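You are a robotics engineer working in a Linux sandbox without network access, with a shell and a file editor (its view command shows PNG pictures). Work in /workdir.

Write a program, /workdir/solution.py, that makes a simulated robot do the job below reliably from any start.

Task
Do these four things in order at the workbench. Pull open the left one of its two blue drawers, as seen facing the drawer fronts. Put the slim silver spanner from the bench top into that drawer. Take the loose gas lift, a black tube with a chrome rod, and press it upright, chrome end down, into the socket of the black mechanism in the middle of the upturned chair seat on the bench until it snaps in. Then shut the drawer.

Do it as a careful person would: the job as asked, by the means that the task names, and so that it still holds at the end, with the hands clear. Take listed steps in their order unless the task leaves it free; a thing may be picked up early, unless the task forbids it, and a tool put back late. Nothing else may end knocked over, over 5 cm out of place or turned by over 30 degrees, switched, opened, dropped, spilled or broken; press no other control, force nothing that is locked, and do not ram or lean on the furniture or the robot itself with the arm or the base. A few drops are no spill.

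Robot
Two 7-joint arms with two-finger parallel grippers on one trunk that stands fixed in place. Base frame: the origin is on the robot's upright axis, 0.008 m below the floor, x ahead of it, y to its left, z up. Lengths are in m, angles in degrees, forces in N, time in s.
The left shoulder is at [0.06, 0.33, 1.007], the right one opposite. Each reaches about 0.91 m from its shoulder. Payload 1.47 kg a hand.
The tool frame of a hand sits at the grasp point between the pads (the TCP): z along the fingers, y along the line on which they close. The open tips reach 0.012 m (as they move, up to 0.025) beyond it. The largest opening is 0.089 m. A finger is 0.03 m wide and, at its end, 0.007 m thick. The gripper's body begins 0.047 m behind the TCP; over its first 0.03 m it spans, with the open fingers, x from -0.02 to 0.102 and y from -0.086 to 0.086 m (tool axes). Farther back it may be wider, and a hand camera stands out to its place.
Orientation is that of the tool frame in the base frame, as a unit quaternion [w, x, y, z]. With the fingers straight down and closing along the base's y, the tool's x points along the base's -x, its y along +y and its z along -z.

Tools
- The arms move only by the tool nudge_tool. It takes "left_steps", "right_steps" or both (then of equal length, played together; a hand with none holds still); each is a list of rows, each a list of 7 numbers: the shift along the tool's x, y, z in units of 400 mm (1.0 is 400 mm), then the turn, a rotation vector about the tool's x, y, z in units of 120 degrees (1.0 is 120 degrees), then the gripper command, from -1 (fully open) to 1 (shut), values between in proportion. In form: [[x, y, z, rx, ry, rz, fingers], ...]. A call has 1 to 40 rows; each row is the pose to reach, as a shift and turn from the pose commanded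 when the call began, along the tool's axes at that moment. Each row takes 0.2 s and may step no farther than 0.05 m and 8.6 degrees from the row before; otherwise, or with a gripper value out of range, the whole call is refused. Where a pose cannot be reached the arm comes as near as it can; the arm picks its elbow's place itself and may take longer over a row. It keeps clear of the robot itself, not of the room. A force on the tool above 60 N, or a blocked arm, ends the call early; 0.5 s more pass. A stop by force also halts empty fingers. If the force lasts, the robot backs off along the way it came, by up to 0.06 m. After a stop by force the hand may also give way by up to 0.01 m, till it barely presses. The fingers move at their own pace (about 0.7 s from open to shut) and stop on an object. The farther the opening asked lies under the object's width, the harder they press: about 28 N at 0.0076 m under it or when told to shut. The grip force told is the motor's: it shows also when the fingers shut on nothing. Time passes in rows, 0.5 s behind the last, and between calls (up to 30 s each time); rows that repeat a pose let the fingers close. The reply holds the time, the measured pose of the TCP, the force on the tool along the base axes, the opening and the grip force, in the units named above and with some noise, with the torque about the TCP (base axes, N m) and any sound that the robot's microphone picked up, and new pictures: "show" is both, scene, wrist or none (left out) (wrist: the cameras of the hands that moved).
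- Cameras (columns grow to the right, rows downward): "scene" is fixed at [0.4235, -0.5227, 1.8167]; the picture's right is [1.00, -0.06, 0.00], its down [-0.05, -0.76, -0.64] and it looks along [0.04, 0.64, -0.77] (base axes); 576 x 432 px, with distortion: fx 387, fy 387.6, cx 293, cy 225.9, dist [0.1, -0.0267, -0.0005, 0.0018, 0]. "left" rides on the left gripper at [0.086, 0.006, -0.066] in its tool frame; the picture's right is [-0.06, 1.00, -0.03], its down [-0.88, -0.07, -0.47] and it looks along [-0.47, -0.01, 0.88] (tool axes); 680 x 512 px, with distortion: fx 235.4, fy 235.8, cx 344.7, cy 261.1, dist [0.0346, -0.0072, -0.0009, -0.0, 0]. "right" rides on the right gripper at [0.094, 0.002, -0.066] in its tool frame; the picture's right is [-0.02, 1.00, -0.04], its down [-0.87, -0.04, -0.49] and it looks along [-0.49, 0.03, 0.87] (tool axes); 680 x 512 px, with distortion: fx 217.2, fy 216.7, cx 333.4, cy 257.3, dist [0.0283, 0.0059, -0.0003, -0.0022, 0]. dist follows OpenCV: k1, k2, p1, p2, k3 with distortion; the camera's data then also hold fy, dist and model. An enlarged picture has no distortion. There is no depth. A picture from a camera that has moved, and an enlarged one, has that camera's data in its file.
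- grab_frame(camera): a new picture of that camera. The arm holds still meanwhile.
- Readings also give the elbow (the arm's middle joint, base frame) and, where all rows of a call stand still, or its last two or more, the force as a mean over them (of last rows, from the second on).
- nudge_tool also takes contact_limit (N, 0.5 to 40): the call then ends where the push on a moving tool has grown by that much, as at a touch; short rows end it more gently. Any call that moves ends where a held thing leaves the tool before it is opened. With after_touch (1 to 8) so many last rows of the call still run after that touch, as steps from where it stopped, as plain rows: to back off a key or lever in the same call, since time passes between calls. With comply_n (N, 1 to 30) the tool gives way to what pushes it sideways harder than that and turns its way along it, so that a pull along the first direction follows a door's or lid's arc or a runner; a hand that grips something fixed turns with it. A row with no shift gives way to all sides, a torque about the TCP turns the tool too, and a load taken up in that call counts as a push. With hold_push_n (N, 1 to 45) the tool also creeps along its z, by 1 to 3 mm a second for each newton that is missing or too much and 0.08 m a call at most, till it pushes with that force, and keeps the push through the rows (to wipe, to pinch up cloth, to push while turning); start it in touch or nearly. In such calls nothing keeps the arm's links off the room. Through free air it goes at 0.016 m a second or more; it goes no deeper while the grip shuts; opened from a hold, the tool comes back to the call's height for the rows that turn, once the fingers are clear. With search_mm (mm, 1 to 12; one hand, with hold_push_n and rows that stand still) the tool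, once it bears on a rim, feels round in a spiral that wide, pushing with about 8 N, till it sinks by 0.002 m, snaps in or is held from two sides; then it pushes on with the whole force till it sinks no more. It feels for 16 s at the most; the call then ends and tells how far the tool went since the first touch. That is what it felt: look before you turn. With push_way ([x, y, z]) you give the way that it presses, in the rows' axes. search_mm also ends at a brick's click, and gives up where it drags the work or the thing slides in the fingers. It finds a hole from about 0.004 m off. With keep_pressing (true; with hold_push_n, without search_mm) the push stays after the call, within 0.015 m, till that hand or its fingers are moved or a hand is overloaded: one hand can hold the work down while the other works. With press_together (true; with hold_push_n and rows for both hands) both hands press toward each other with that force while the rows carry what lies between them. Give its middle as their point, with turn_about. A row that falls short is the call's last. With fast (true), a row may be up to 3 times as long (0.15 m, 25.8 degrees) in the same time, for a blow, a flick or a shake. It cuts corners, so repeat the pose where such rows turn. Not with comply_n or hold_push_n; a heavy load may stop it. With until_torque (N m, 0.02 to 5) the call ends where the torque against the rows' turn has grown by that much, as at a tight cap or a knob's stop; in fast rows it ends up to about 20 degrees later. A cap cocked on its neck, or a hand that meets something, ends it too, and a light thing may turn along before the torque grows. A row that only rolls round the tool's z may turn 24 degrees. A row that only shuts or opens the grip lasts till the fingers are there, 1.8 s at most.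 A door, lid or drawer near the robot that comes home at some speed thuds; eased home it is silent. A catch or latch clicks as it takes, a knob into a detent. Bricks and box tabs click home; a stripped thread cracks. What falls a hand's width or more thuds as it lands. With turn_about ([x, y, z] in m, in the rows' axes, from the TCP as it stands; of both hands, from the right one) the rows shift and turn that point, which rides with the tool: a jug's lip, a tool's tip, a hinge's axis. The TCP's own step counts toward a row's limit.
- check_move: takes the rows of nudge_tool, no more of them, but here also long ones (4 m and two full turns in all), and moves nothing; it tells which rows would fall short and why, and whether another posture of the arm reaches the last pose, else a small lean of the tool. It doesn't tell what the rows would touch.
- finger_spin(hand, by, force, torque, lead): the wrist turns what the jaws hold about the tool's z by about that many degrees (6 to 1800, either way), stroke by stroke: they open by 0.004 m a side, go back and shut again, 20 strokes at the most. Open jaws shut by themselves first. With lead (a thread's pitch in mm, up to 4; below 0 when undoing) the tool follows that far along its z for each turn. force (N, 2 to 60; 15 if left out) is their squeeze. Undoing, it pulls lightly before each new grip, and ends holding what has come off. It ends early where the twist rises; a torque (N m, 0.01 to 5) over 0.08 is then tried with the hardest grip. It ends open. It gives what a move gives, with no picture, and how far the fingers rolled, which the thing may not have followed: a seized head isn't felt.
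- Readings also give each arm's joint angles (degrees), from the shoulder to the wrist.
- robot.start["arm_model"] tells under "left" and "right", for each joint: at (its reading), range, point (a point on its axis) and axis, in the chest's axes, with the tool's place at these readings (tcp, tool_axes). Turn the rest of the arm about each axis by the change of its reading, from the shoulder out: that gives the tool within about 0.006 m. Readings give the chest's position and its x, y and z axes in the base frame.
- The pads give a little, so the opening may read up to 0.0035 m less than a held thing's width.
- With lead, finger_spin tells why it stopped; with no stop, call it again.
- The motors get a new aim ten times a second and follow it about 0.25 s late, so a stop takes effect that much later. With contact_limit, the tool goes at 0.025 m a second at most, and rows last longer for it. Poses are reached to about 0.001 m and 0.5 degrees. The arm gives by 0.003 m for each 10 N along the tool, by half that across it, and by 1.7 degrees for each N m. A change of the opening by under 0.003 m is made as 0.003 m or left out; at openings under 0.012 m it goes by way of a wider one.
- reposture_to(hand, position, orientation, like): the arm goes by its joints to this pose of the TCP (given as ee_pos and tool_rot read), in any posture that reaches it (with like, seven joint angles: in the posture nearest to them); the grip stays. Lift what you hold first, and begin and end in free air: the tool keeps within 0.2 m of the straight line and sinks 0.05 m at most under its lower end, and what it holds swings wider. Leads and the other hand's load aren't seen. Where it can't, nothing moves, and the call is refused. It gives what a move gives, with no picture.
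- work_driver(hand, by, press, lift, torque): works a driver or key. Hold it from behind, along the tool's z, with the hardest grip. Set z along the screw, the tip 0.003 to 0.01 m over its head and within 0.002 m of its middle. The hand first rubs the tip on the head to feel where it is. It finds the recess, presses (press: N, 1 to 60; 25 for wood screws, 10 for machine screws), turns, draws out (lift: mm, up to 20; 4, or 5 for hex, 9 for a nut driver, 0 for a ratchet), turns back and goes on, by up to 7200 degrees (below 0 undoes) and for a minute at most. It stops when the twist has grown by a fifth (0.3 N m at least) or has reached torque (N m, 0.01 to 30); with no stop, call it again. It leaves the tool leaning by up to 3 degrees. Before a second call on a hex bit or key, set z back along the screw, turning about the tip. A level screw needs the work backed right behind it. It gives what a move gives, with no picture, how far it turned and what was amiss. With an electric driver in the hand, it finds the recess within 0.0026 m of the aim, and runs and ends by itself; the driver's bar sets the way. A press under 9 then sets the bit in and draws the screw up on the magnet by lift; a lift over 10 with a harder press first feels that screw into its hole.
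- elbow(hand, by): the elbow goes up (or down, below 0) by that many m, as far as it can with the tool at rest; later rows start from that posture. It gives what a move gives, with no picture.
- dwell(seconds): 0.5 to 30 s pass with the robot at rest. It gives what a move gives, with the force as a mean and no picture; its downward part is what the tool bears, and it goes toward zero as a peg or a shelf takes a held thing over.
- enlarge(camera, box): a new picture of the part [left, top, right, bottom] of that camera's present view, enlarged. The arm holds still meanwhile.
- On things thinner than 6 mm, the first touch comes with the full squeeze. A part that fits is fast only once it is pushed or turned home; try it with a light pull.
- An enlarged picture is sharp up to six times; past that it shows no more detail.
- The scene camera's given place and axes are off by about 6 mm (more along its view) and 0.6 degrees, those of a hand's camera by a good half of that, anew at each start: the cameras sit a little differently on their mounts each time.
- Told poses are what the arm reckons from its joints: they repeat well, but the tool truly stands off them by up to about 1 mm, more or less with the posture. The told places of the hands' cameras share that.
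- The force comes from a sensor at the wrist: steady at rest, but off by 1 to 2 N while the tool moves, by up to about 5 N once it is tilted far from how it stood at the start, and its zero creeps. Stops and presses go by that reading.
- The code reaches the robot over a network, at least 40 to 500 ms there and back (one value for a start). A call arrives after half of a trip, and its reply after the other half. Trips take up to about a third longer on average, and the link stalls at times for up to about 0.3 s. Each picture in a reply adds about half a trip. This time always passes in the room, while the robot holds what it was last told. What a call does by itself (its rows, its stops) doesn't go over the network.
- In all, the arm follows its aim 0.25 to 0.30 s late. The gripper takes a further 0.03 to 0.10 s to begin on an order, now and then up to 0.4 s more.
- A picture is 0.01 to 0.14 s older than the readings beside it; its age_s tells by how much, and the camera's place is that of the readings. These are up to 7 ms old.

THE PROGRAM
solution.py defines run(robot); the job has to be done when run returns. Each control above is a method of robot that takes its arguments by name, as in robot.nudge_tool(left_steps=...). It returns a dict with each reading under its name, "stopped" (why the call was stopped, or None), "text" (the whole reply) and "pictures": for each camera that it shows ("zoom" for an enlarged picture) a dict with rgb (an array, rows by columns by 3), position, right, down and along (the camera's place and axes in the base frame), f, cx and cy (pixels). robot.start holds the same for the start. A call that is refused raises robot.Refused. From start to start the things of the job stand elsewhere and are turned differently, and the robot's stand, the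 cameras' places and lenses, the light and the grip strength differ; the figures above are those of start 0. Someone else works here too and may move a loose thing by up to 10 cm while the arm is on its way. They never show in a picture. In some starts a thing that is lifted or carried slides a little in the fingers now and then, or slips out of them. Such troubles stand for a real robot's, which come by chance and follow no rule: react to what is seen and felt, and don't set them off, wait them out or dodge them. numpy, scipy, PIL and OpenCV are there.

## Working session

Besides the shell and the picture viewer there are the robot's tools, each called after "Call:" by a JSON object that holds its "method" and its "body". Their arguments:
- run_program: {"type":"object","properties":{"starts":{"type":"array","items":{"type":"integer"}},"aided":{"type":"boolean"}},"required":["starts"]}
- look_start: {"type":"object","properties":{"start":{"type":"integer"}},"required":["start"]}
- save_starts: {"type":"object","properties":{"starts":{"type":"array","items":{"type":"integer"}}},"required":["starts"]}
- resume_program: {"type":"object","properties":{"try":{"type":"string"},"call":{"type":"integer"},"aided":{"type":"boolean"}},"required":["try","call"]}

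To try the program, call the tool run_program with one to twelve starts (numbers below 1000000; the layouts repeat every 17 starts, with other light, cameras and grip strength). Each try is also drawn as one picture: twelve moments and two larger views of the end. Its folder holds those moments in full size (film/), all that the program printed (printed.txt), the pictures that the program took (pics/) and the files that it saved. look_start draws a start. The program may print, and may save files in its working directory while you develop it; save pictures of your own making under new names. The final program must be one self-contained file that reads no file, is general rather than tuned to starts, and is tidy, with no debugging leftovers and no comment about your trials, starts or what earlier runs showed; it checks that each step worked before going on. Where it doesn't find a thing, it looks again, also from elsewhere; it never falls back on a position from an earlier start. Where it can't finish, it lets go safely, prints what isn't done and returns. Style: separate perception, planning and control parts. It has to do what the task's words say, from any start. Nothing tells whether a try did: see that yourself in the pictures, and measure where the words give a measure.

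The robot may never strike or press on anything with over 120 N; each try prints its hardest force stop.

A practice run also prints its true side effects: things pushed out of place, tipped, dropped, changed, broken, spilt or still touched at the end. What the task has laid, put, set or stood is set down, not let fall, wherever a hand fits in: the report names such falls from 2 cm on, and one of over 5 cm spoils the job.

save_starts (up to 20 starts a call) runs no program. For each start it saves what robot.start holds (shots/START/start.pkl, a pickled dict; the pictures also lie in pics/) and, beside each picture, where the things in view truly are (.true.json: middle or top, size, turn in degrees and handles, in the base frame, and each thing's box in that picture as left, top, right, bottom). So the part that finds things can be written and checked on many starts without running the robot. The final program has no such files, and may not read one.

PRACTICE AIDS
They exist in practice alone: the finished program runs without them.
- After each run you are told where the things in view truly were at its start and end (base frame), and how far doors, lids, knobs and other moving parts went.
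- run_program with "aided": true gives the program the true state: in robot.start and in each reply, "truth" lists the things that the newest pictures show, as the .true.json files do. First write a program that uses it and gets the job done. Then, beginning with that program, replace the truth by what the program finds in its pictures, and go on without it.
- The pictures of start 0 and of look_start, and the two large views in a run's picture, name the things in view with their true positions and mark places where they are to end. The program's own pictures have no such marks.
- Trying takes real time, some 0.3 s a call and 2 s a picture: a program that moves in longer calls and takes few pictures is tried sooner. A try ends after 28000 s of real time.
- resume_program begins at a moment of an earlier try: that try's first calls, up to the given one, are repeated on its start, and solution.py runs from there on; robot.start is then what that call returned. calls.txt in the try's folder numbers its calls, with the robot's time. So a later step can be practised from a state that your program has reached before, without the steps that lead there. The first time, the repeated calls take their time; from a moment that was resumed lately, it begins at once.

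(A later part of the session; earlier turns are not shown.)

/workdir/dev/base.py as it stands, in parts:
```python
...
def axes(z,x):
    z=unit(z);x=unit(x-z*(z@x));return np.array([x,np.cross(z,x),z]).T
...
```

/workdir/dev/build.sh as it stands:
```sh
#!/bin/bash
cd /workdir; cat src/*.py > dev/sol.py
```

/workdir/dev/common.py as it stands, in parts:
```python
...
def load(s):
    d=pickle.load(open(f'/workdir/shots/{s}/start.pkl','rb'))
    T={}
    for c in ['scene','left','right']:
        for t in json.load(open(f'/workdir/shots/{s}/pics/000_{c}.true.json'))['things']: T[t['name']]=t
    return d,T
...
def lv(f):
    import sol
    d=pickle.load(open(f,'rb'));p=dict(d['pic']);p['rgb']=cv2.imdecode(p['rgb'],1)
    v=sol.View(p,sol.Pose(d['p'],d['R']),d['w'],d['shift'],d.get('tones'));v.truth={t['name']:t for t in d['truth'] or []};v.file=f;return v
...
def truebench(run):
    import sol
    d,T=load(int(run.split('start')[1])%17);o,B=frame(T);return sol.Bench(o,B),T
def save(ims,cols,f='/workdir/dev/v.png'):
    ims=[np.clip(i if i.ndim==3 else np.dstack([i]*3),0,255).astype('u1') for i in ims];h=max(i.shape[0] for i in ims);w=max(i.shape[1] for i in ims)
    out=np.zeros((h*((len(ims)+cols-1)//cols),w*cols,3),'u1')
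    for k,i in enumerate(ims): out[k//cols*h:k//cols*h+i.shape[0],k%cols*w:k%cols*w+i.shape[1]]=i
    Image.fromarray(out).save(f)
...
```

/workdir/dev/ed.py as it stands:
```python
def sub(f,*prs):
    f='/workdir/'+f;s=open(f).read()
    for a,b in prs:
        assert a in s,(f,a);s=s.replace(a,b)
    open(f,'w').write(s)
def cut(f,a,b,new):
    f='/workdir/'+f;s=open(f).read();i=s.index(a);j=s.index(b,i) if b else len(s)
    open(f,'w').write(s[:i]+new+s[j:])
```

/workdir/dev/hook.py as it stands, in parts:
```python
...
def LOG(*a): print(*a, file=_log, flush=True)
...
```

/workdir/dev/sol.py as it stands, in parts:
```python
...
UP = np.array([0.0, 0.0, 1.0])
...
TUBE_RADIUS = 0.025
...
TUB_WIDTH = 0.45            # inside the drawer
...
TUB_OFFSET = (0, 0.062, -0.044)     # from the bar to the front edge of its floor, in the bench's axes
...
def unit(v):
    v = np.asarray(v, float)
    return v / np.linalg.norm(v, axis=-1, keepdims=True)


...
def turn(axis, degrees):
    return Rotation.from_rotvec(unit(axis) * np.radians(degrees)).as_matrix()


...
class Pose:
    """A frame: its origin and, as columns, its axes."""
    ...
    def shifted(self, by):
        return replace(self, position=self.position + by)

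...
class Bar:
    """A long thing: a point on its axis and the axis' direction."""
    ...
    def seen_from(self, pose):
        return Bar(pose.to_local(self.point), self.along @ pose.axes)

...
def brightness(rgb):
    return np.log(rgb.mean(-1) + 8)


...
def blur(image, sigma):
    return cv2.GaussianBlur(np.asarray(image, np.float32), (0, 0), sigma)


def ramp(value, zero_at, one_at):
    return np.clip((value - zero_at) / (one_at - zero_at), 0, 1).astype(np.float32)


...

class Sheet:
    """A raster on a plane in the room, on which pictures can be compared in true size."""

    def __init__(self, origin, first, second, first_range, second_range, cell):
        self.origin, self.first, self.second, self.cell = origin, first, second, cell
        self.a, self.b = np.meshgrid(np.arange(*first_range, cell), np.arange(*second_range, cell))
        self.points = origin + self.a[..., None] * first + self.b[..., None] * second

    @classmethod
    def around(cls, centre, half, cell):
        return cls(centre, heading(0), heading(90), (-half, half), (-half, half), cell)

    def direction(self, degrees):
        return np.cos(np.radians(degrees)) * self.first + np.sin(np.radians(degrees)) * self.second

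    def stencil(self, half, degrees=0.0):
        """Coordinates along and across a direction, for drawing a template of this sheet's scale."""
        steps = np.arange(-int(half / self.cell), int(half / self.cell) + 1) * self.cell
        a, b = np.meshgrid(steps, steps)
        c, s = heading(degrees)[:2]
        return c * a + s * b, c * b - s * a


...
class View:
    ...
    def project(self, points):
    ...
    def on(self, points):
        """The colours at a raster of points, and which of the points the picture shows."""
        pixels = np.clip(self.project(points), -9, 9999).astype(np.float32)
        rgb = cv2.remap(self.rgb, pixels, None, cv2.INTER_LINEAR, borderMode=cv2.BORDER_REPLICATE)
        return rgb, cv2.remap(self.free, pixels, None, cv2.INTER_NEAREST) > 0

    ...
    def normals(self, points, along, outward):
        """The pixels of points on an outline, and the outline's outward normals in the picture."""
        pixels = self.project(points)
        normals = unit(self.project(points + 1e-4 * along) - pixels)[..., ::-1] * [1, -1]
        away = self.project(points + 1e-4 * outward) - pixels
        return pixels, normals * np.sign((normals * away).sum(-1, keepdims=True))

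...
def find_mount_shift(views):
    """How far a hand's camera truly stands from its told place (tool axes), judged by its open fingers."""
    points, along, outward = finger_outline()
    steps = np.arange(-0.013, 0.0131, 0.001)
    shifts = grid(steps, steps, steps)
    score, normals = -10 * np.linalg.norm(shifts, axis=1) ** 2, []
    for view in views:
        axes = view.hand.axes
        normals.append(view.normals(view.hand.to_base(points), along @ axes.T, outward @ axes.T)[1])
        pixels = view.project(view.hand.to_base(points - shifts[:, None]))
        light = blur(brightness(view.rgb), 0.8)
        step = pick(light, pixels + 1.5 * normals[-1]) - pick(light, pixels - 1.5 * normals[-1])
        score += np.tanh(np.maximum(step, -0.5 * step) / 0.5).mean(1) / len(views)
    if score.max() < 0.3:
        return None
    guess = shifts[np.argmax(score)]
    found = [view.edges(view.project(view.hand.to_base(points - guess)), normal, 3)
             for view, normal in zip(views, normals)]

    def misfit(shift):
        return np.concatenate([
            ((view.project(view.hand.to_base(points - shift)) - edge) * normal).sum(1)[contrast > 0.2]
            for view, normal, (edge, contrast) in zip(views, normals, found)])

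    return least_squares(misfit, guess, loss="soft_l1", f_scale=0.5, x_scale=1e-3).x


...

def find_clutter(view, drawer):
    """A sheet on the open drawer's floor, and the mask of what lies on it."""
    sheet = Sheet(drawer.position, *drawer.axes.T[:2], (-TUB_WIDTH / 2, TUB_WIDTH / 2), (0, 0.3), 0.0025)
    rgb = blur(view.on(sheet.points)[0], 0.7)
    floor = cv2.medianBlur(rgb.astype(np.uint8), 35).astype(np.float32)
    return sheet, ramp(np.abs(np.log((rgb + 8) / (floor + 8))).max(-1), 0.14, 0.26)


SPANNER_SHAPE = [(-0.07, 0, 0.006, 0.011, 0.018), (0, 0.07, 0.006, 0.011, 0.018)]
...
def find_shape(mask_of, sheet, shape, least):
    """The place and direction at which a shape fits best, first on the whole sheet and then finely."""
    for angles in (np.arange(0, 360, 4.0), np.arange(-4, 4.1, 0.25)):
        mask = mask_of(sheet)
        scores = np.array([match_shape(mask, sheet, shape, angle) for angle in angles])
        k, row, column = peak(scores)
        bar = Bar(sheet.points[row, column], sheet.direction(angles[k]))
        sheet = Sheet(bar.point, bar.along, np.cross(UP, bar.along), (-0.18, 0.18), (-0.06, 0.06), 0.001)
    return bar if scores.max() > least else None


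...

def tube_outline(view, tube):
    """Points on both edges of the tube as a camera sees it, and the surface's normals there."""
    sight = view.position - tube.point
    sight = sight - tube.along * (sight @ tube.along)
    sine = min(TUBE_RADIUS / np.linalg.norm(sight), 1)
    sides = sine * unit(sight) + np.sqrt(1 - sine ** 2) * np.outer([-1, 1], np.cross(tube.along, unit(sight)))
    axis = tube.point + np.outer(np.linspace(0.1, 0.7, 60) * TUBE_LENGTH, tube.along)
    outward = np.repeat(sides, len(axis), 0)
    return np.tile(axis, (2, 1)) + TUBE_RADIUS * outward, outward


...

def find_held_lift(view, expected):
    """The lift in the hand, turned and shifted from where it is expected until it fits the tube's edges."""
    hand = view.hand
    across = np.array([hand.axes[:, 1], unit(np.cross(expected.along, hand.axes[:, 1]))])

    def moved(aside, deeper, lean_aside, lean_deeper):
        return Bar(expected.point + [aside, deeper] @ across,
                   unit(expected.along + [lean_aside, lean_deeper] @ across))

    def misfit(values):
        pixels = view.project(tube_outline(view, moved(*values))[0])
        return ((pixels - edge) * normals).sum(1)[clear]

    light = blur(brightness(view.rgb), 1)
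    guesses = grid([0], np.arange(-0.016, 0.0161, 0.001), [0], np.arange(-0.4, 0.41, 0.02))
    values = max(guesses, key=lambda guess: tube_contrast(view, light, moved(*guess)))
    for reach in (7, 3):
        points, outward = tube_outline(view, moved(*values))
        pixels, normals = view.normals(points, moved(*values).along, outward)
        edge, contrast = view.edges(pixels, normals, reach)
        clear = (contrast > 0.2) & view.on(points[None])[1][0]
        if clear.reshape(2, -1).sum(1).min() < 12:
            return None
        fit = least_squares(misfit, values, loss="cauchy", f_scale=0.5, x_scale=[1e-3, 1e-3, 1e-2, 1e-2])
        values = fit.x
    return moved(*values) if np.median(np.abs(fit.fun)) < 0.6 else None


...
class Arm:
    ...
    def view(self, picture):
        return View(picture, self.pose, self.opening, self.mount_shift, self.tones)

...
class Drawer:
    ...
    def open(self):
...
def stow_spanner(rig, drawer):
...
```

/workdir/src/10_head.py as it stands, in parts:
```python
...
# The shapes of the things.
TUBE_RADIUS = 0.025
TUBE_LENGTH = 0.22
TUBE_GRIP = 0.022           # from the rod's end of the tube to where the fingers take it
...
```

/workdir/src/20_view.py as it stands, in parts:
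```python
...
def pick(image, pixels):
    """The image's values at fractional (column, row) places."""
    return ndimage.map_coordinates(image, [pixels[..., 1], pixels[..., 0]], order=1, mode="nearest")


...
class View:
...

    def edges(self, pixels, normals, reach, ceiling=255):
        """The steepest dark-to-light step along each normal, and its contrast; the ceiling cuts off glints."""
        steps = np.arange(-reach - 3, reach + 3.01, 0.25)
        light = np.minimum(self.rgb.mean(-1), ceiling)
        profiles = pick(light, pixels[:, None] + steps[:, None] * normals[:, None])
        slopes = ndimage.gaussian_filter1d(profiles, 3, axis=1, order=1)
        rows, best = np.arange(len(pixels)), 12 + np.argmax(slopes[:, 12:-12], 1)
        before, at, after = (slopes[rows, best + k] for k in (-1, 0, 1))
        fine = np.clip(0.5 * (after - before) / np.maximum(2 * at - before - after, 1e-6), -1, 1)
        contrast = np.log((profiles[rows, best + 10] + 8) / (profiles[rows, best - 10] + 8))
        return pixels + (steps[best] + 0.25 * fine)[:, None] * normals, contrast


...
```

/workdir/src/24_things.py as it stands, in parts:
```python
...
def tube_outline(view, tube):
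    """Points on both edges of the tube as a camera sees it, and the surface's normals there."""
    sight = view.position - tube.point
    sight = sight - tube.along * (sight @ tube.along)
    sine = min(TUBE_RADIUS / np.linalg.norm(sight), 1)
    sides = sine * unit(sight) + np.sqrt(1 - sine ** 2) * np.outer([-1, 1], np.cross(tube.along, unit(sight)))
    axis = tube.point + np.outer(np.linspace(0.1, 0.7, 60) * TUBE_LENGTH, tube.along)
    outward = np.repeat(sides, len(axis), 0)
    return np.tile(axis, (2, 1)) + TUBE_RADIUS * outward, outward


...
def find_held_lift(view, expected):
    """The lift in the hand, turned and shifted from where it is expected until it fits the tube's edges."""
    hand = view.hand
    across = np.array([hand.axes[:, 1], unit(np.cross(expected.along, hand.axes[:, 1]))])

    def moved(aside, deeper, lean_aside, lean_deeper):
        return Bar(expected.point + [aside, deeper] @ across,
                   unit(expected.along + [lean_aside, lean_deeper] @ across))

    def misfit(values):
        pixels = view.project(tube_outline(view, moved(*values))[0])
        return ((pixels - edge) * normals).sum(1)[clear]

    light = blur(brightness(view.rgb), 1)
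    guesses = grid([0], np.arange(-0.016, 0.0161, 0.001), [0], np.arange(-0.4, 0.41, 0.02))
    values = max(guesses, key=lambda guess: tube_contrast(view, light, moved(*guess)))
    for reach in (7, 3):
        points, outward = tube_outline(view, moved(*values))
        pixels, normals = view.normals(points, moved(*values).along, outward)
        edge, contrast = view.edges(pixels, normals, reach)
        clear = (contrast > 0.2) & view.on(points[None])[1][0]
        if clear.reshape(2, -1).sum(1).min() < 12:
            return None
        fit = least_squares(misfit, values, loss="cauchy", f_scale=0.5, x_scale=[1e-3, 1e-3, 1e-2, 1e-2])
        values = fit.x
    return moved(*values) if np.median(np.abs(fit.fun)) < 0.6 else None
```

View /workdir/dev/v.png

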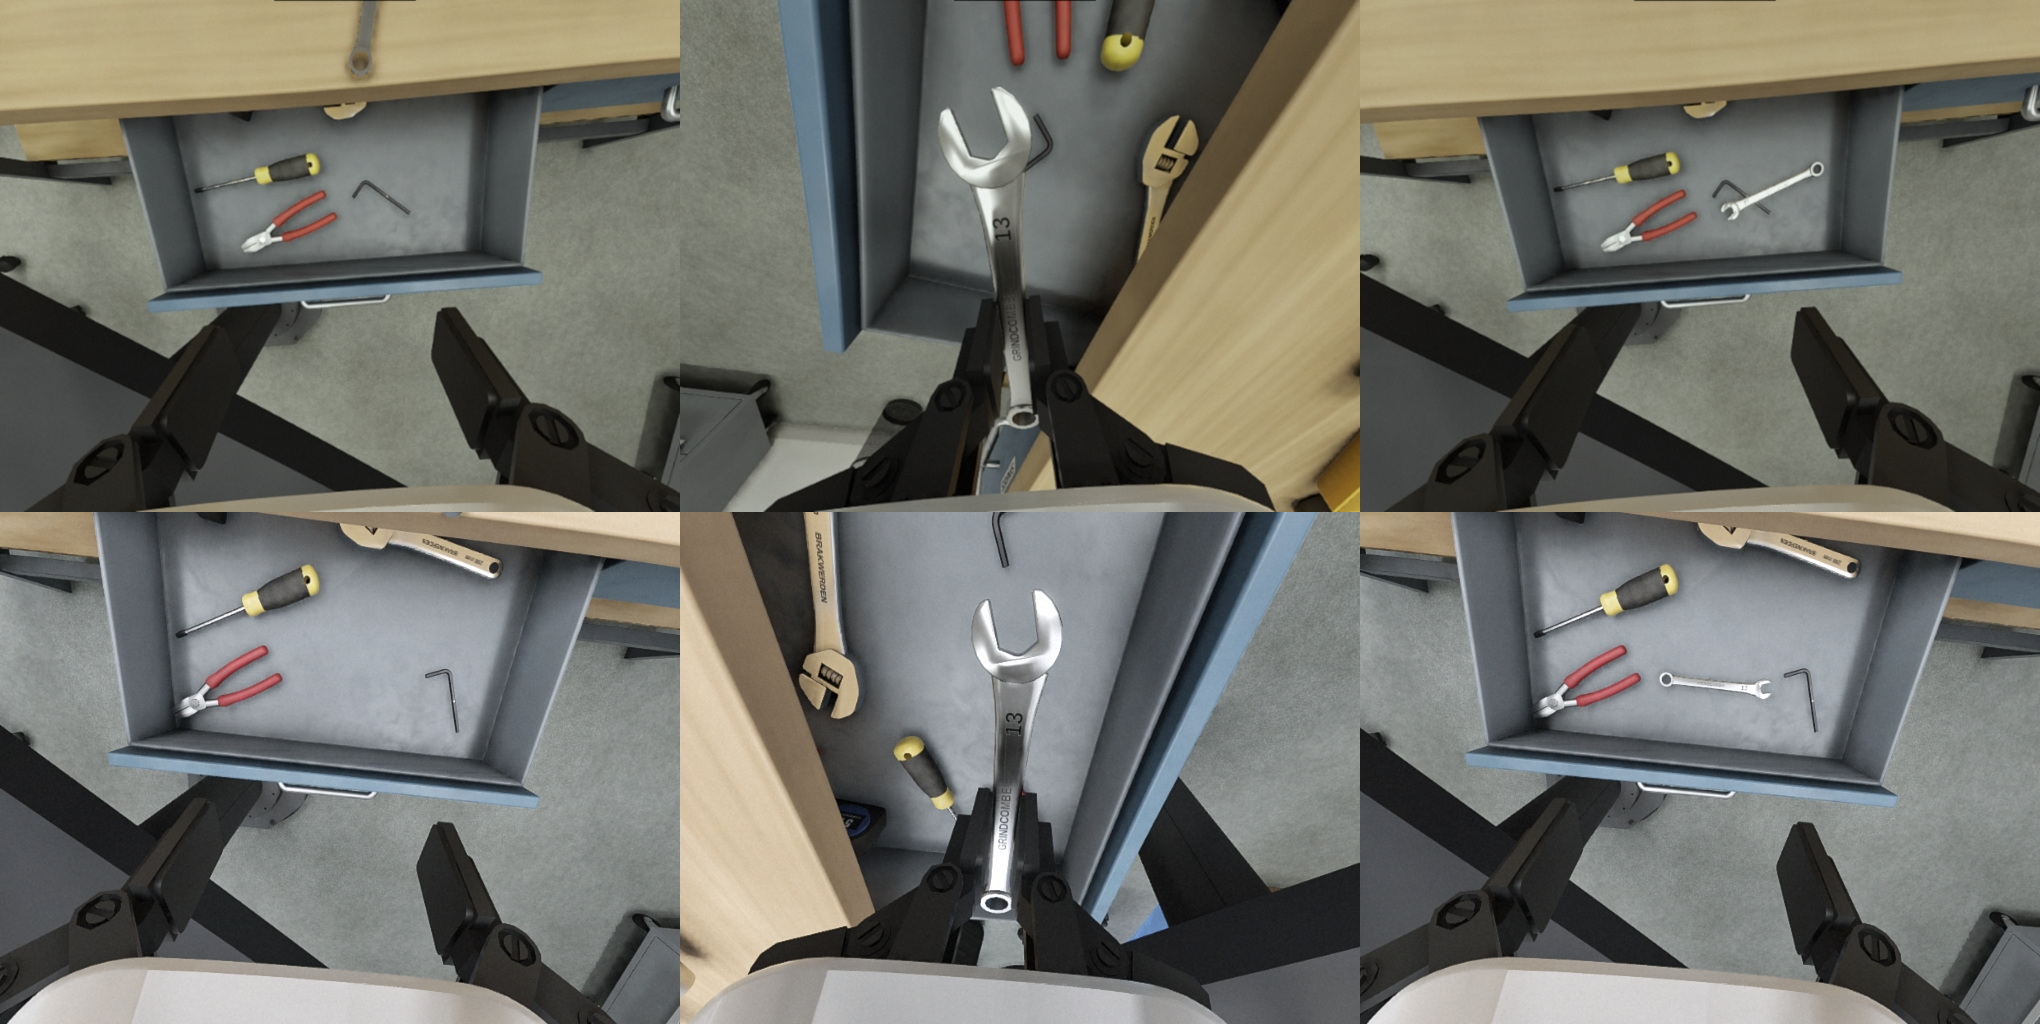

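```bash
cd /workdir/dev && cat > t14.py <<'EOF'
from common import *
import sol,sys
from sol import *
for run in sorted(glob.glob('/workdir/runs/'+sys.argv[1])):
    fs=sorted(glob.glob(run+'/v*lift*.pkl')+glob.glob(run+'/v*_l_.pkl')+glob.glob(run+'/v*held*.pkl'))
    for f in fs:
        v=lv(f)
        a=v.truth.get('gas lift tube of the bench seat');b=v.truth.get('gas lift')
        if not a or not b: continue
        A=np.array(a['centre']);B=np.array(b['centre']);al=unit(A-B)
        t=Bar(A-0.11*al,al);tl=t.seen_from(v.hand)
        if np.linalg.norm(tl.point)>0.05: continue
        out=[]
        for r in (.025,.024):
            sol.TUBE_RADIUS=r
            s=find_held_lift(v,t)
            if s is None: out.append(None);continue
            s=s.seen_from(v.hand);out+=[((s.point-tl.point)[1:]*1000).round(1),((s.point-.174*s.along-tl.point+.174*tl.along)[1:]*1000).round(1)]
        print(run[-11:],os.path.basename(f)[:4],a['size'],b['size'],(tl.point*1000).round(1),*out)
EOF
OMP_NUM_THREADS=1 python t14.py '01[0-4]*'
```

```text
Traceback (most recent call last):
  File "/workdir/dev/t14.py", line 19, in <module>
    print(run[-11:],os.path.basename(f)[:4],a['size'],b['size'],(tl.point*1000).round(1),*out)
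                                            ~^^^^^^^^
KeyError: 'size'
```

```bash
cd /workdir/dev && sed -i "s/a\['size'\],b\['size'\]/v.hand.axes[2,0].round(1)/" t14.py && echo "print(a,b)" >> t14.py && OMP_NUM_THREADS=1 python t14.py '01[0-4]*'
```

```text
010_start12 v021 0.0 [-24.2  -4.4   0.9] [0.9 3.1] [-0.1  3. ] [1. 0.] [ 0.3 -0.4]
010_start12 v022 0.0 [-24.9  -0.8   1.8] [1.6 3.7] [2.2 3.7] [1.3 2.7] [1.3 6.1]
010_start12 v023 0.0 [-24.2  -0.5   2.4] [1.  3.3] [0.8 3.2] [1.  0.4] [0.9 0.1]
010_start12 v024 1.0 [-23.6  -1.3   3.1] [-1.   3.8] [-5.5 65.9] [1.  3.4] [ 3.2 67.3]
010_start12 v025 1.0 [-23.9  -1.    3.1] [1.2 3.2] [1.1 3.6] [1.2 0.2] [1.2 0.3]
010_start12 v026 1.0 [-23.3  -0.5   3.8] [0.9 2.8] [0.9 2.4] [ 0.9 -0. ] [ 0.8 -0.3]
010_start12 v027 1.0 [-24.   -0.3   3.9] [0.7 2.9] [0.6 3.1] [ 0.6 -0.1] [ 0.4 -0.2]
010_start12 v028 1.0 [-22.9  -0.8   4.5] [2.1 0.8] [ 3.4 -2.3] [ 1.9 -1.4] [ 2.8 -3.4]
010_start12 v029 1.0 [-23.4  -0.7   4.3] [1.3 2.5] [1.6 2.5] [ 1.3 -0.2] [ 1.6 -0. ]
/012_start0 v023 0.0 [-23.1   0.4   1.2] [0.2 3.8] [-0.   4.7] [0.4 1.1] [0.2 2. ]
/012_start0 v024 -0.0 [-23.7  -0.6   0.8] [0.4 4.7] [1.2 7.6] [0.7 2. ] [1.5 4.9]
/012_start0 v025 -0.0 [-23.1  -0.9   0.3] [0.7 3.1] [1.1 3.3] [1.  0.5] [1.3 0.7]
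/012_start0 v026 1.0 [-22.8  -0.1   1.9] [0.3 2.8] [0.7 3.5] [0.7 0.1] [1.  0.8]
/012_start0 v027 1.0 [-22.2   0.2   1.5] [-0.   2.8] [0.5 3.1] [0. 0.] [ 0. -0.]
/012_start0 v028 1.0 [-22.5  -0.2   2. ] [0.2 2.4] [0.5 2.2] [ 0.6 -0.3] [ 0.8 -0.5]
/012_start0 v029 1.0 [-22.9  -0.4   2.2] [0.3 2.7] [0.6 2.6] [ 0.7 -0.1] [ 1.  -0.2]
/012_start0 v030 1.0 [-22.9   0.1   2.2] [-0.2  2.5] [0.6 2.3] None
/012_start0 v031 1.0 [-23.2   0.2   2.5] [-0.5  2.3] [-0.8  2.6] [-0.2 -0.3] [-0.5  0.1]
/012_start2 v023 -0.0 [-19.4  -1.2   0.9] [-0.5  1.2] [-0.5  1.5] [-0.4 -1.6] [-0.5 -1.1]
/012_start2 v024 -0.0 [-19.6   0.1   0.8] [0.4 3.5] [1.  7.3] [0.4 0.7] [1.1 4.4]
/012_start2 v025 0.0 [-20.3   0.7   0.3] [-0.7  1.6] [-1.2  1.5] [-0. -0.] [ 0. -0.]
/012_start2 v026 1.0 [-20.1   1.2   0.7] [-0.8  1.9] [-1.7  2.4] [-0.8 -1.2] [-1.8 -0.9]
/012_start2 v027 1.0 [-20.9   1.4   1.2] [-0.8  1.2] [-1.4  0.9] None
/012_start2 v028 1.0 [-20.6   0.3   1.4] [-0.4  1.2] [-0.9  1.8] [-0.4 -1.7] [-0.8 -0.9]
/012_start2 v029 1.0 [-20.4   0.6   1.3] [-0.5  1.5] [-1.1  1.9] [-0.4 -1.3] [-1.1 -0.8]
/012_start2 v030 1.0 [-21.    0.7   1.3] [-0.4  1.7] [-1.5  2.4] [-0.4 -1.4] [-1.6 -1. ]
/012_start2 v031 1.0 [-21.    0.7   1.4] [-0.7  1.4] [-1.8  1.8] [-0.6 -1.5] [-1.6 -1.3]
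/013_start0 v001 1.0 [-22.2  -0.4   2.9] [-2.5 -2.7] [ -4.7 -12.8] [-2. -5.] [ -3.5 -12.2]
/014_start0 v001 1.0 [-22.5  -0.3   1.4] None [-2.1 -4.3] [ -3.6 -11.9]
{'name': 'gas lift tube of the bench seat', 'centre': [0.859, 0.604, 1.316], 'moves': 'slides', 'axis': [0.04, 0.01, 1.0], 'now': -0.0, 'shut_open': [-0.1, 0.0]} {'name': 'gas lift', 'centre': [0.851, 0.602, 1.131], 'size': [0.028, 0.028, 0.197], 'yaw': 109.0, 'tilt': 2, 'foot_top_z': [1.032, 1.23]}
```

```bash
cd /workdir/dev && cat > t15.py <<'EOF'
from common import *
import sol,sys
from sol import *
sol.TUBE_RADIUS=.0242
ims=[]
for pat in sys.argv[1:]:
    f=glob.glob('/workdir/runs/'+pat+'*.pkl')[0];v=lv(f)
    a=v.truth.get('gas lift tube of the bench seat');b=v.truth.get('gas lift')
    A=np.array(a['centre']);B=np.array(b['centre']);al=unit(A-B);t=Bar(A-0.11*al,al)
    s=find_held_lift(v,t)
    im=np.ascontiguousarray(255*(v.rgb/255)**0.7)
    for bar,c in ((t,(0,255,0)),(s,(255,0,0))):
        if bar is None: continue
        for p in v.project(tube_outline(v,bar)[0])[::3]: cv2.circle(im,tuple(np.clip(p,-99,999).astype(int).tolist()),1,c,-1)
    ims.append(im)
save(ims,3)
EOF
OMP_NUM_THREADS=1 python t15.py 010_start12/v024 013_start0/v001 014_start0/v001 012_start2/v027 012_start0/v029 012_start0/v025
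```

```text
(no output)
```

View /workdir/dev/v.png

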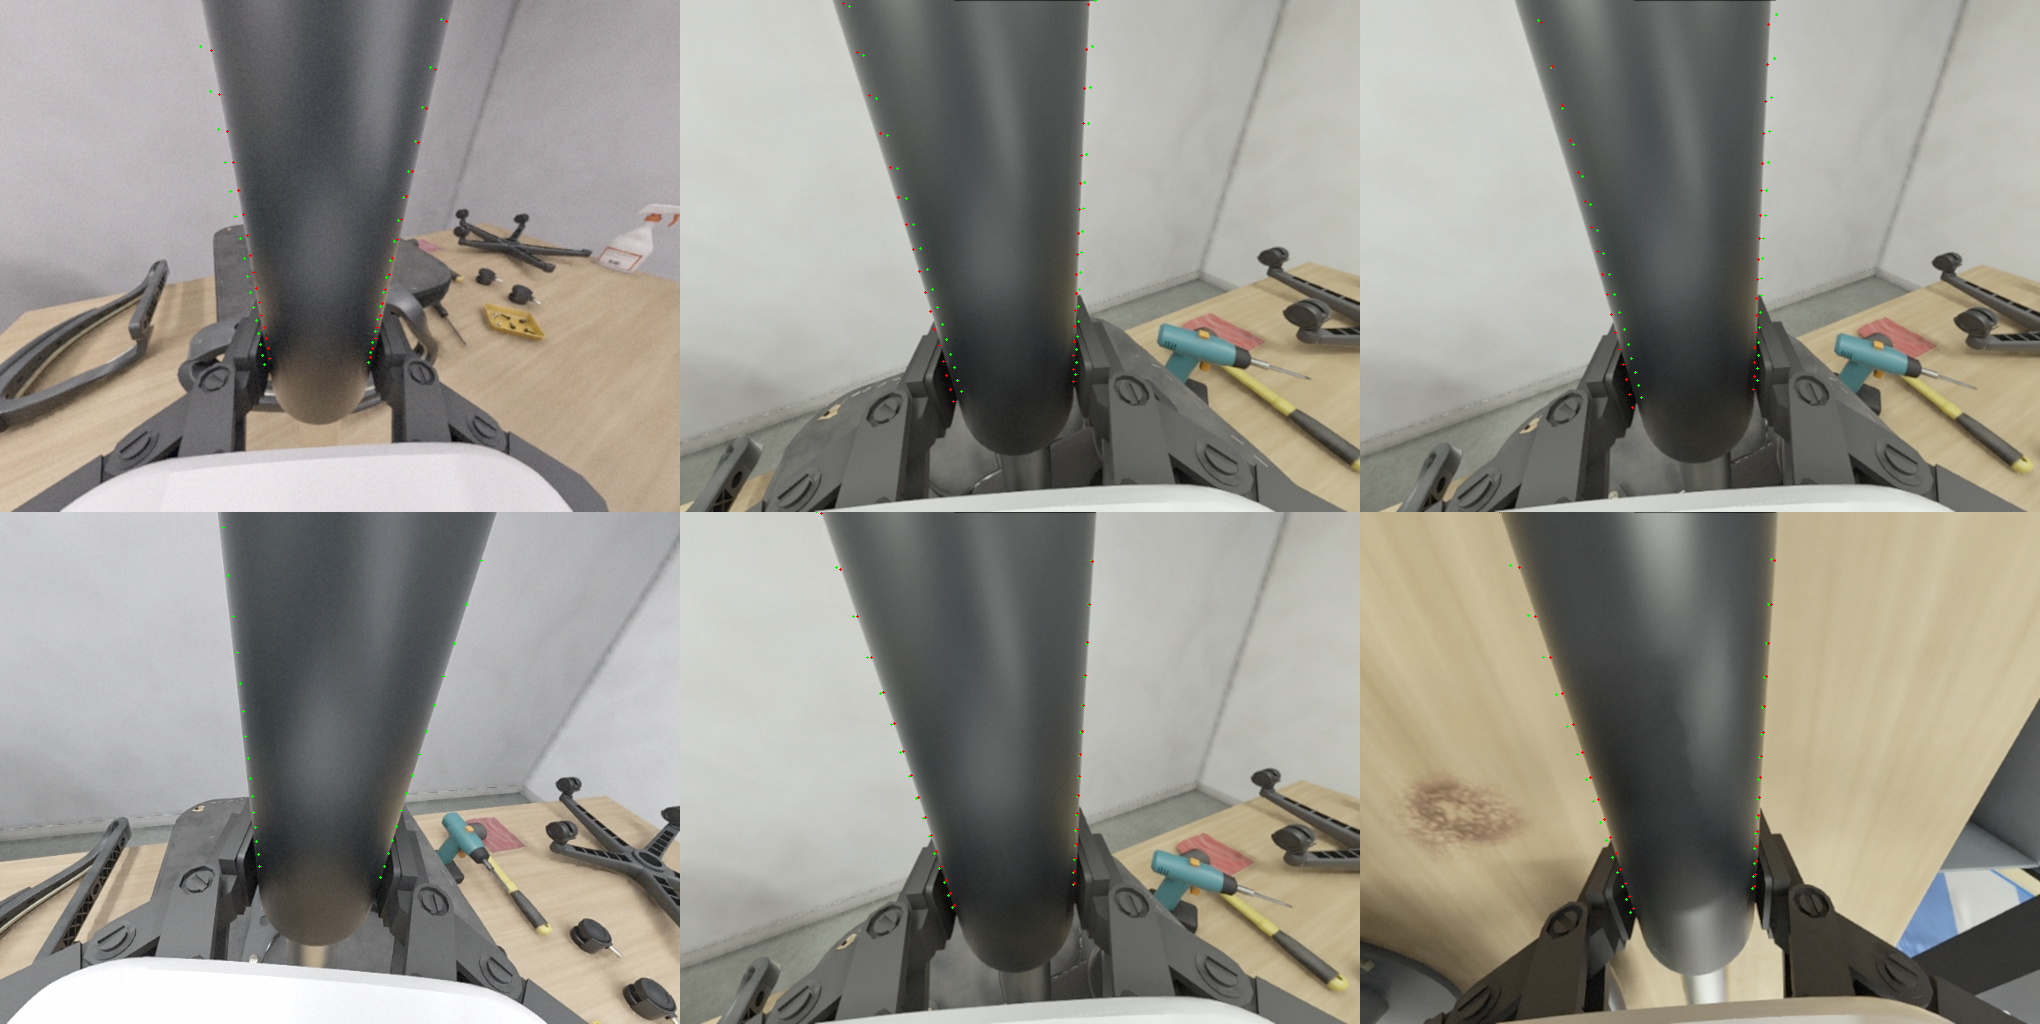

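```bash
cd /workdir/dev && python - <<'EOF'
from ed import *
sub('src/10_head.py',("TUBE_RADIUS = 0.025\n","TUBE_RADIUS = 0.0242\nTUBE_WIDTH = 0.0495         # as the fingers read it\n"))
sub('src/20_view.py',("def edges(self, pixels, normals, reach, ceiling=255):","def edges(self, pixels, normals, reach):"),("and its contrast; the ceiling cuts off glints.","and its contrast."),
("""        light = np.minimum(self.rgb.mean(-1), ceiling)
        profiles = pick(light, pixels""","""        profiles = pick(self.rgb.mean(-1), pixels"""))
sub('src/24_things.py',("for reach in (7, 3):","for reach in (12, 6, 3):"),("np.linspace(0.1, 0.7, 60)","np.linspace(0.15, 0.7, 60)"))
EOF
bash build.sh; sed -i 's/for r in (.025,.024)/for r in (.0242,)/' t14.py; OMP_NUM_THREADS=1 python t14.py '01[0-2]*' | head -28; python -c "
from common import *
v=lv(glob.glob('/workdir/runs/010_start12/v024*')[0]);print([ (k,t['centre']) for k,t in v.truth.items() if 'gas' in k]);import pickle;d=pickle.load(open(v.file,'rb'));print([(t['name'],t['centre']) for t in d['truth'] if 'gas' in t['name']])"
```

```text
010_start12 v021 0.0 [-24.2  -4.4   0.9] [0.9 0.7] [0.1 0.5]
010_start12 v022 0.0 [-24.9  -0.8   1.8] [1.2 3.1] [1.1 6.4]
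010_start12 v023 0.0 [-24.2  -0.5   2.4] [1. 1.] [0.7 0.8]
010_start12 v024 1.0 [-23.6  -1.3   3.1] [1.9 2.7] [2.4 5.8]
010_start12 v025 1.0 [-23.9  -1.    3.1] [1.2 1.1] [1.  1.6]
010_start12 v026 1.0 [-23.3  -0.5   3.8] [0.9 0.6] [0.8 0.5]
010_start12 v027 1.0 [-24.   -0.3   3.9] [0.7 0.6] [0.4 0.8]
010_start12 v028 1.0 [-22.9  -0.8   4.5] [1.4 0.2] [1.5 0.2]
010_start12 v029 1.0 [-23.4  -0.7   4.3] [1.3 0.5] [1.7 0.8]
/012_start0 v023 0.0 [-23.1   0.4   1.2] [0.4 1.5] [0.2 2.4]
/012_start0 v024 -0.0 [-23.7  -0.6   0.8] [0.7 2.5] [1.5 5.4]
/012_start0 v025 -0.0 [-23.1  -0.9   0.3] [1.  0.9] [1.3 1.1]
/012_start0 v026 1.0 [-22.8  -0.1   1.9] [0.6 0.7] [1.  1.3]
/012_start0 v027 1.0 [-22.2   0.2   1.5] [0.2 0.6] [0.7 1. ]
/012_start0 v028 1.0 [-22.5  -0.2   2. ] [0.5 0.2] [0.7 0.1]
/012_start0 v029 1.0 [-22.9  -0.4   2.2] [0.6 0.5] [0.9 0.4]
/012_start0 v030 1.0 [-22.9   0.1   2.2] [0.1 0.3] [0.9 0.1]
/012_start0 v031 1.0 [-23.2   0.2   2.5] [-0. -0.] [ 0. -0.]
/012_start2 v023 -0.0 [-19.4  -1.2   0.9] None
/012_start2 v024 -0.0 [-19.6   0.1   0.8] [0.5 1. ] [1.2 4.2]
/012_start2 v025 0.0 [-20.3   0.7   0.3] None
/012_start2 v026 1.0 [-20.1   1.2   0.7] [-0.8 -0.5] [-1.8 -0.1]
/012_start2 v027 1.0 [-20.9   1.4   1.2] None
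/012_start2 v028 1.0 [-20.6   0.3   1.4] [-0.4 -1. ] [-0.7 -0.2]
/012_start2 v029 1.0 [-20.4   0.6   1.3] [-0.4 -0.7] [-1.1 -0.3]
/012_start2 v030 1.0 [-21.    0.7   1.3] [-0.4 -0.7] [-1.6 -0.1]
/012_start2 v031 1.0 [-21.    0.7   1.4] [-0.6 -0.9] [-1.7 -0.4]
{'name': 'gas lift tube of the bench seat', 'centre': [0.849, 0.67, 1.265], 'moves': 'slides', 'axis': [0.0, 0.0, 1.0], 'now': -0.0, 'shut_open': [-0.1, 0.0]} {'name': 'gas lift', 'centre': [0.85, 0.67, 1.081], 'size': [0.028, 0.028, 0.197], 'yaw': 113.0, 'tilt': 0, 'foot_top_z': [0.982, 1.179]}
[('gas lift tube of the bench seat', [0.477, 0.445, 1.204]), ('gas lift', [0.482, 0.448, 1.019])]
[('gas lift tube of the bench seat', [0.477, 0.445, 1.204]), ('gas lift', [0.482, 0.448, 1.019])]
```

```bash
cd /workdir/dev && cat > t16.py <<'EOF'
from common import *
import sol,sys
from sol import *
ls=sol.least_squares
def ls2(*a,**k):
    r=ls(*a,**k);print(r.x.round(4),len(r.fun),np.median(abs(r.fun)).round(2),r.fun[::4].round(1));return r
sol.least_squares=ls2
for pat in sys.argv[1:]:
    f=glob.glob('/workdir/runs/'+pat+'*.pkl')[0];v=lv(f)
    a=v.truth.get('gas lift tube of the bench seat');b=v.truth.get('gas lift')
    A=np.array(a['centre']);B=np.array(b['centre']);al=unit(A-B);t=Bar(A-0.11*al,al)
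    print(pat);s=find_held_lift(v,t)
    p,o=tube_outline(v,t);px,n=v.normals(p,t.along,o)
    for k in (15,35,75,95): print(pick(v.rgb.mean(-1),px[k]+np.arange(-14,9)[:,None]*n[k]).astype(int))
EOF
OMP_NUM_THREADS=1 python t16.py 012_start2/v027 012_start2/v025 010_start12/v024
```

```text
012_start2/v027
[-0.  0. -0.  0.] 56 0.87 [-3.4 -3.6 -3.6 -4.1 -4.1 -4.2 -4.6  0.8  0.7  0.7  0.6  0.7  0.7  0.6]
[-0.  0. -0.  0.] 56 0.87 [-3.4 -3.6 -3.6 -4.1 -4.1 -4.2 -4.6  0.8  0.7  0.7  0.6  0.7  0.7  0.6]
[-0.  0. -0.  0.] 56 0.87 [-3.3 -3.3 -3.3 -3.3 -3.3 -3.3 -3.3  0.8  0.7  0.7  0.6  0.7  0.7  0.6]
[ 36  36  39  40  41  42  44  47  48  49  53  56  62  69  74  82  92 108 157 167 162 161 162]
[ 50  50  53  54  55  55  56  60  64  67  72  75  77  81  88  95 106 117 135 185 186 182 182]
[ 52  53  53  55  58  58  61  66  70  74  78  83  89 106 144 153 149 145 145 145 143 138 129]
[ 54  56  60  62  61  64  68  72  79  82  86  92  99 122 156 171 168 167 167 168 168 168 168]
012_start2/v025
[-0.  0. -0.  0.] 55 1.21 [-3.1 -3.1 -3.2 -3.1 -3.5 -3.7 -3.9  1.   1.   1.2  1.   1.1  1.   1.1]
[-0.  0. -0.  0.] 55 1.21 [-3.1 -3.1 -3.2 -3.1 -3.5 -3.7 -3.9  1.   1.   1.2  1.   1.1  1.   1.1]
[-0.  0. -0.  0.] 55 1.21 [-3.1 -3.1 -3.2 -3.1 -3.2 -3.2 -3.2  1.   1.   1.2  1.   1.1  1.   1.1]
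[ 23  24  27  28  29  33  35  33  35  40  45  52  61  68  75  86  96 121 156 162 161 161 161]
[ 42  43  44  45  46  46  47  49  51  52  54  58  63  67  72  81  88 101 129 154 149 149 149]
[ 52  53  56  57  59  64  65  66  71  76  82  88 100 125 157 163 161 160 161 159 159 160 158]
[ 47  50  51  53  56  59  62  63  66  71  78  86  99 128 156 160 158 158 158 158 157 158 158]
010_start12/v024
[ 0.0021  0.0027 -0.005  -0.017 ] 70 0.38 [-0.1 -0.1  0.3 -1.2 -0.9 -0.5 -0.4  0.2  0.4  1.4  1.3 -0.6 -0.4 -0.2 -0.1  0.3  0.1 -0. ]
[ 0.0019  0.0028 -0.0033 -0.0188] 63 0.34 [-0.   0.5  0.7 -0.8 -0.8 -0.5 -0.   0.5  1.3  1.9 -0.3 -0.3 -0.   0.   0.   0.1]
[ 0.0019  0.0027 -0.0032 -0.018 ] 64 0.32 [-0.   0.5  1.  -0.9 -0.5 -0.5 -0.1  0.3  1.5  1.5 -0.4 -0.2  0.1 -0.3 -0.   0.4]
[51 52 51 55 59 63 65 71 76 83 77 70 70 73 71 69 68 68 68 66 68 71 72]
[ 68  72  77  84  96 105 120 145 161 162 161 159 158 160 161 160 160 161 158 159 160 160 160]
[ 34  36  37  36  35  37  42  45  47  49  50  54  60  66  71  80  89  99 100  93  90  87  86]
[ 46  45  47  46  47  49  48  48  50  51  56  57  56  59  64  73  78  87  99 115 130 135 132]
```

```bash
cd /workdir/dev && python - <<'EOF'
from ed import *
sub('src/20_view.py',('''class Sheet:
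''','''def best_fit(misfit, guess, scale, loss):
    """The values near a guess with the least misfit (in pixels); stray points count for little."""
    fit = least_squares(lambda change: misfit(guess + change * scale), np.zeros(len(guess)), loss=loss, f_scale=0.5)
    return guess + fit.x * scale


class Sheet:
'''),('''    return least_squares(misfit, guess, loss="soft_l1", f_scale=0.5, x_scale=1e-3).x
''','''    return best_fit(misfit, guess, 0.001, "soft_l1")
'''))
sub('src/24_things.py',('''        fit = least_squares(misfit, values, loss="cauchy", f_scale=0.5, x_scale=[1e-3, 1e-3, 1e-2, 1e-2])
        values = fit.x
    return moved(*values) if np.median(np.abs(fit.fun)) < 0.6 else None
''','''        values = best_fit(misfit, values, [0.001, 0.001, 0.01, 0.01], "cauchy")
    return find_tube_end(view, moved(*values)) if np.median(np.abs(misfit(values))) < 0.6 else None
'''),('''def find_held_lift(''','''def find_tube_end(view, tube):
    """The held tube, slid along its axis to where the picture shows the rim of its end."""
    toward = unit(np.cross(tube.along, np.cross(view.position - tube.point, tube.along)))
    spokes = np.array([turn(tube.along, degrees) @ toward for degrees in range(-70, 71, 4)])
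    slides = np.arange(-0.06, 0.03, 0.0005)
    rims = tube.point + slides[:, None, None] * tube.along + TUBE_RADIUS * spokes
    pixels, normals = view.normals(rims, np.cross(tube.along, spokes), -tube.along)
    light = blur(brightness(view.rgb), 0.7)
    step = np.abs(pick(light, pixels + 1.5 * normals) - pick(light, pixels - 1.5 * normals))
    score = np.sqrt(np.tanh(step / 0.2)).mean(1)
    LOG('   tube end', slides[np.argmax(score)].round(4), score.max().round(2), np.median(score).round(2), score[np.abs(slides - slides[np.argmax(score)]) > 0.007].max().round(2))
    return Bar(tube.point + slides[np.argmax(score)] * tube.along, tube.along) if score.max() > 0.7 else tube


def find_held_lift('''),
('''def tube_outline(''','''def find_spanner_in_drawer(view, before, drawer):
    """The middle of the spanner on the drawer's floor: the long thing that an earlier view did not show."""
    def changed(sheet):
        now, then = (np.log(blur(each.on(sheet.points)[0], 0.7) + 8) for each in (view, before))
        return ramp(np.abs(now - then - np.median(now - then, (0, 1))).max(-1), 0.08, 0.22)

    return find_shape(changed, floor_sheet(drawer.shifted(0.003 * UP)), SPANNER_SHAPE, 0.4)


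def tube_outline('''),
("    return bar if scores.max() > least else None","    LOG('   shape', least, scores.max().round(2), bar)\n    return bar if scores.max() > least else None"))
sub('src/22_bench.py',('''def find_clutter(view, drawer):
    """A sheet on the open drawer's floor, and the mask of what lies on it."""
    sheet = Sheet(drawer.position, *drawer.axes.T[:2], (-TUB_WIDTH / 2, TUB_WIDTH / 2), (0, 0.3), 0.0025)
''','''def floor_sheet(drawer):
    return Sheet(drawer.position, *drawer.axes.T[:2], (-TUB_WIDTH / 2, TUB_WIDTH / 2), (0, 0.3), 0.0025)


def find_clutter(view, drawer):
    """A sheet on the open drawer's floor, and the mask of what lies on it."""
    sheet = floor_sheet(drawer)
'''))
EOF
cat > build.sh <<'EOF'
#!/bin/bash
cd /workdir; cat src/*.py > dev/sol.py; echo "LOG = print" >> dev/sol.py
EOF
bash build.sh; sed -i 's/((s.point-tl.point)\[1:\]/((s.point-tl.point)/' t14.py; OMP_NUM_THREADS=1 python t14.py '01[0-2]*' | head -56 | paste - -; python - <<'EOF'
from common import *
import sol
from sol import *
for r in ('012_start0','012_start2'):
    fs=sorted(glob.glob(f'/workdir/runs/{r}/v*stow_spanner.pkl'));a,b=lv(fs[0]),lv(fs[-1])
    B,T=truebench(r);h=np.array(b.truth['tool drawer']['handles'][0])
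    print(find_spanner_in_drawer(b,a,Pose(h+B.axes@TUB_OFFSET,B.axes)),b.truth['spanner'])
EOF
```

```text
   tube end 0.0025 0.94 0.4 0.62	010_start12 v021 0.0 [-24.2  -4.4   0.9] [2.5 1.  0.7] [0.1 0.5]
   tube end -0.002 0.94 0.48 0.58	010_start12 v022 0.0 [-24.9  -0.8   1.8] [-2.   1.2  3.1] [1.1 6.5]
   tube end 0.0025 0.94 0.45 0.63	010_start12 v023 0.0 [-24.2  -0.5   2.4] [2.5 1.  0.9] [0.7 0.7]
   tube end -0.005 0.89 0.47 0.64	010_start12 v024 1.0 [-23.6  -1.3   3.1] [-4.9  1.9  2.9] [2.4 6.1]
   tube end 0.001 0.93 0.6 0.73	010_start12 v025 1.0 [-23.9  -1.    3.1] [1.  1.2 1. ] [1.  1.6]
   tube end 0.0015 0.91 0.54 0.71	010_start12 v026 1.0 [-23.3  -0.5   3.8] [1.5 0.9 0.6] [0.8 0.5]
   tube end 0.001 0.91 0.54 0.73	010_start12 v027 1.0 [-24.   -0.3   3.9] [1.  0.7 0.6] [0.5 0.7]
   tube end 0.0015 0.84 0.57 0.71	010_start12 v028 1.0 [-22.9  -0.8   4.5] [1.5 1.4 0.1] [1.5 0.2]
   tube end 0.001 0.84 0.56 0.73	010_start12 v029 1.0 [-23.4  -0.7   4.3] [1.  1.3 0.4] [1.7 0.8]
   tube end 0.001 0.94 0.36 0.58	/012_start0 v023 0.0 [-23.1   0.4   1.2] [1.  0.4 1.5] [0.2 2.4]
   tube end -0.001 0.96 0.39 0.56	/012_start0 v024 -0.0 [-23.7  -0.6   0.8] [-1.   0.7  2.6] [1.5 5.4]
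   tube end 0.0035 0.95 0.31 0.58	/012_start0 v025 -0.0 [-23.1  -0.9   0.3] [3.5 1.  0.9] [1.3 1.1]
   tube end 0.002 0.92 0.34 0.62	/012_start0 v026 1.0 [-22.8  -0.1   1.9] [2.  0.6 0.7] [1.  1.3]
   tube end 0.0025 0.8 0.38 0.54	/012_start0 v027 1.0 [-22.2   0.2   1.5] [2.5 0.2 0.6] [0.7 1. ]
   tube end 0.002 0.98 0.47 0.67	/012_start0 v028 1.0 [-22.5  -0.2   2. ] [2.  0.5 0.2] [0.7 0.1]
   tube end 0.0025 0.98 0.49 0.65	/012_start0 v029 1.0 [-22.9  -0.4   2.2] [2.5 0.6 0.5] [0.9 0.4]
   tube end 0.003 0.94 0.45 0.61	/012_start0 v030 1.0 [-22.9   0.1   2.2] [3.  0.1 0.3] [0.9 0.1]
   tube end 0.003 0.94 0.46 0.62	/012_start0 v031 1.0 [-23.2   0.2   2.5] [ 3.  -0.3  0.1] [-0.5  0.4]
   tube end 0.002 0.98 0.35 0.62	/012_start2 v023 -0.0 [-19.4  -1.2   0.9] [ 2.  -0.3 -1.2] [-0.3 -1. ]
   tube end -0.002 0.97 0.4 0.62	/012_start2 v024 -0.0 [-19.6   0.1   0.8] [-2.   0.5  1. ] [1.2 4.2]
   tube end 0.0035 0.99 0.33 0.65	/012_start2 v025 0.0 [-20.3   0.7   0.3] [ 3.5 -0.7 -0.8] [-1.2 -0.9]
   tube end 0.0035 0.99 0.36 0.6	/012_start2 v026 1.0 [-20.1   1.2   0.7] [ 3.5 -0.8 -0.5] [-1.7 -0.1]
   tube end 0.004 0.85 0.39 0.59	/012_start2 v027 1.0 [-20.9   1.4   1.2] [ 4.  -0.7 -1.1] [-1.2 -1.2]
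   tube end 0.0035 0.96 0.48 0.65	/012_start2 v028 1.0 [-20.6   0.3   1.4] [ 3.5 -0.4 -1.1] [-0.7 -0.2]
   tube end 0.004 0.94 0.48 0.67	/012_start2 v029 1.0 [-20.4   0.6   1.3] [ 4.  -0.4 -0.8] [-1.1 -0.3]
   tube end 0.0045 0.88 0.43 0.63	/012_start2 v030 1.0 [-21.    0.7   1.3] [ 4.5 -0.4 -0.7] [-1.6 -0.2]
   tube end 0.0045 0.86 0.45 0.63	/012_start2 v031 1.0 [-21.    0.7   1.4] [ 4.5 -0.6 -0.9] [-1.7 -0.5]
{'name': 'gas lift tube of the bench seat', 'centre': [0.849, 0.67, 1.265], 'moves': 'slides', 'axis': [0.0, 0.0, 1.0], 'now': -0.0, 'shut_open': [-0.1, 0.0]} {'name': 'gas lift', 'centre': [0.85, 0.67, 1.081], 'size': [0.028, 0.028, 0.197], 'yaw': 113.0, 'tilt': 0, 'foot_top_z': [0.982, 1.179]}	
   shape 0.4 0.87 Bar(point=array([ 0.5906, -0.1323,  0.607 ]), along=array([ 0.8499, -0.527 ,  0.    ]))
Bar(point=array([ 0.5906, -0.1323,  0.607 ]), along=array([ 0.8499, -0.527 ,  0.    ])) {'name': 'spanner', 'centre': [0.584, -0.13, 0.61], 'size': [0.173, 0.03, 0.009], 'yaw': 149.0, 'tilt': 2, 'foot_top_z': [0.604, 0.617], 'handles': [[0.584, -0.129, 0.61]]}
   shape 0.4 0.7 Bar(point=array([ 0.5017, -0.0135,  0.598 ]), along=array([ 0.6422, -0.7665,  0.    ]))
Bar(point=array([ 0.5017, -0.0135,  0.598 ]), along=array([ 0.6422, -0.7665,  0.    ])) {'name': 'spanner', 'centre': [0.509, -0.019, 0.599], 'size': [0.163, 0.028, 0.008], 'yaw': -49.0, 'tilt': 1, 'foot_top_z': [0.594, 0.604], 'handles': [[0.509, -0.02, 0.599]]}
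```

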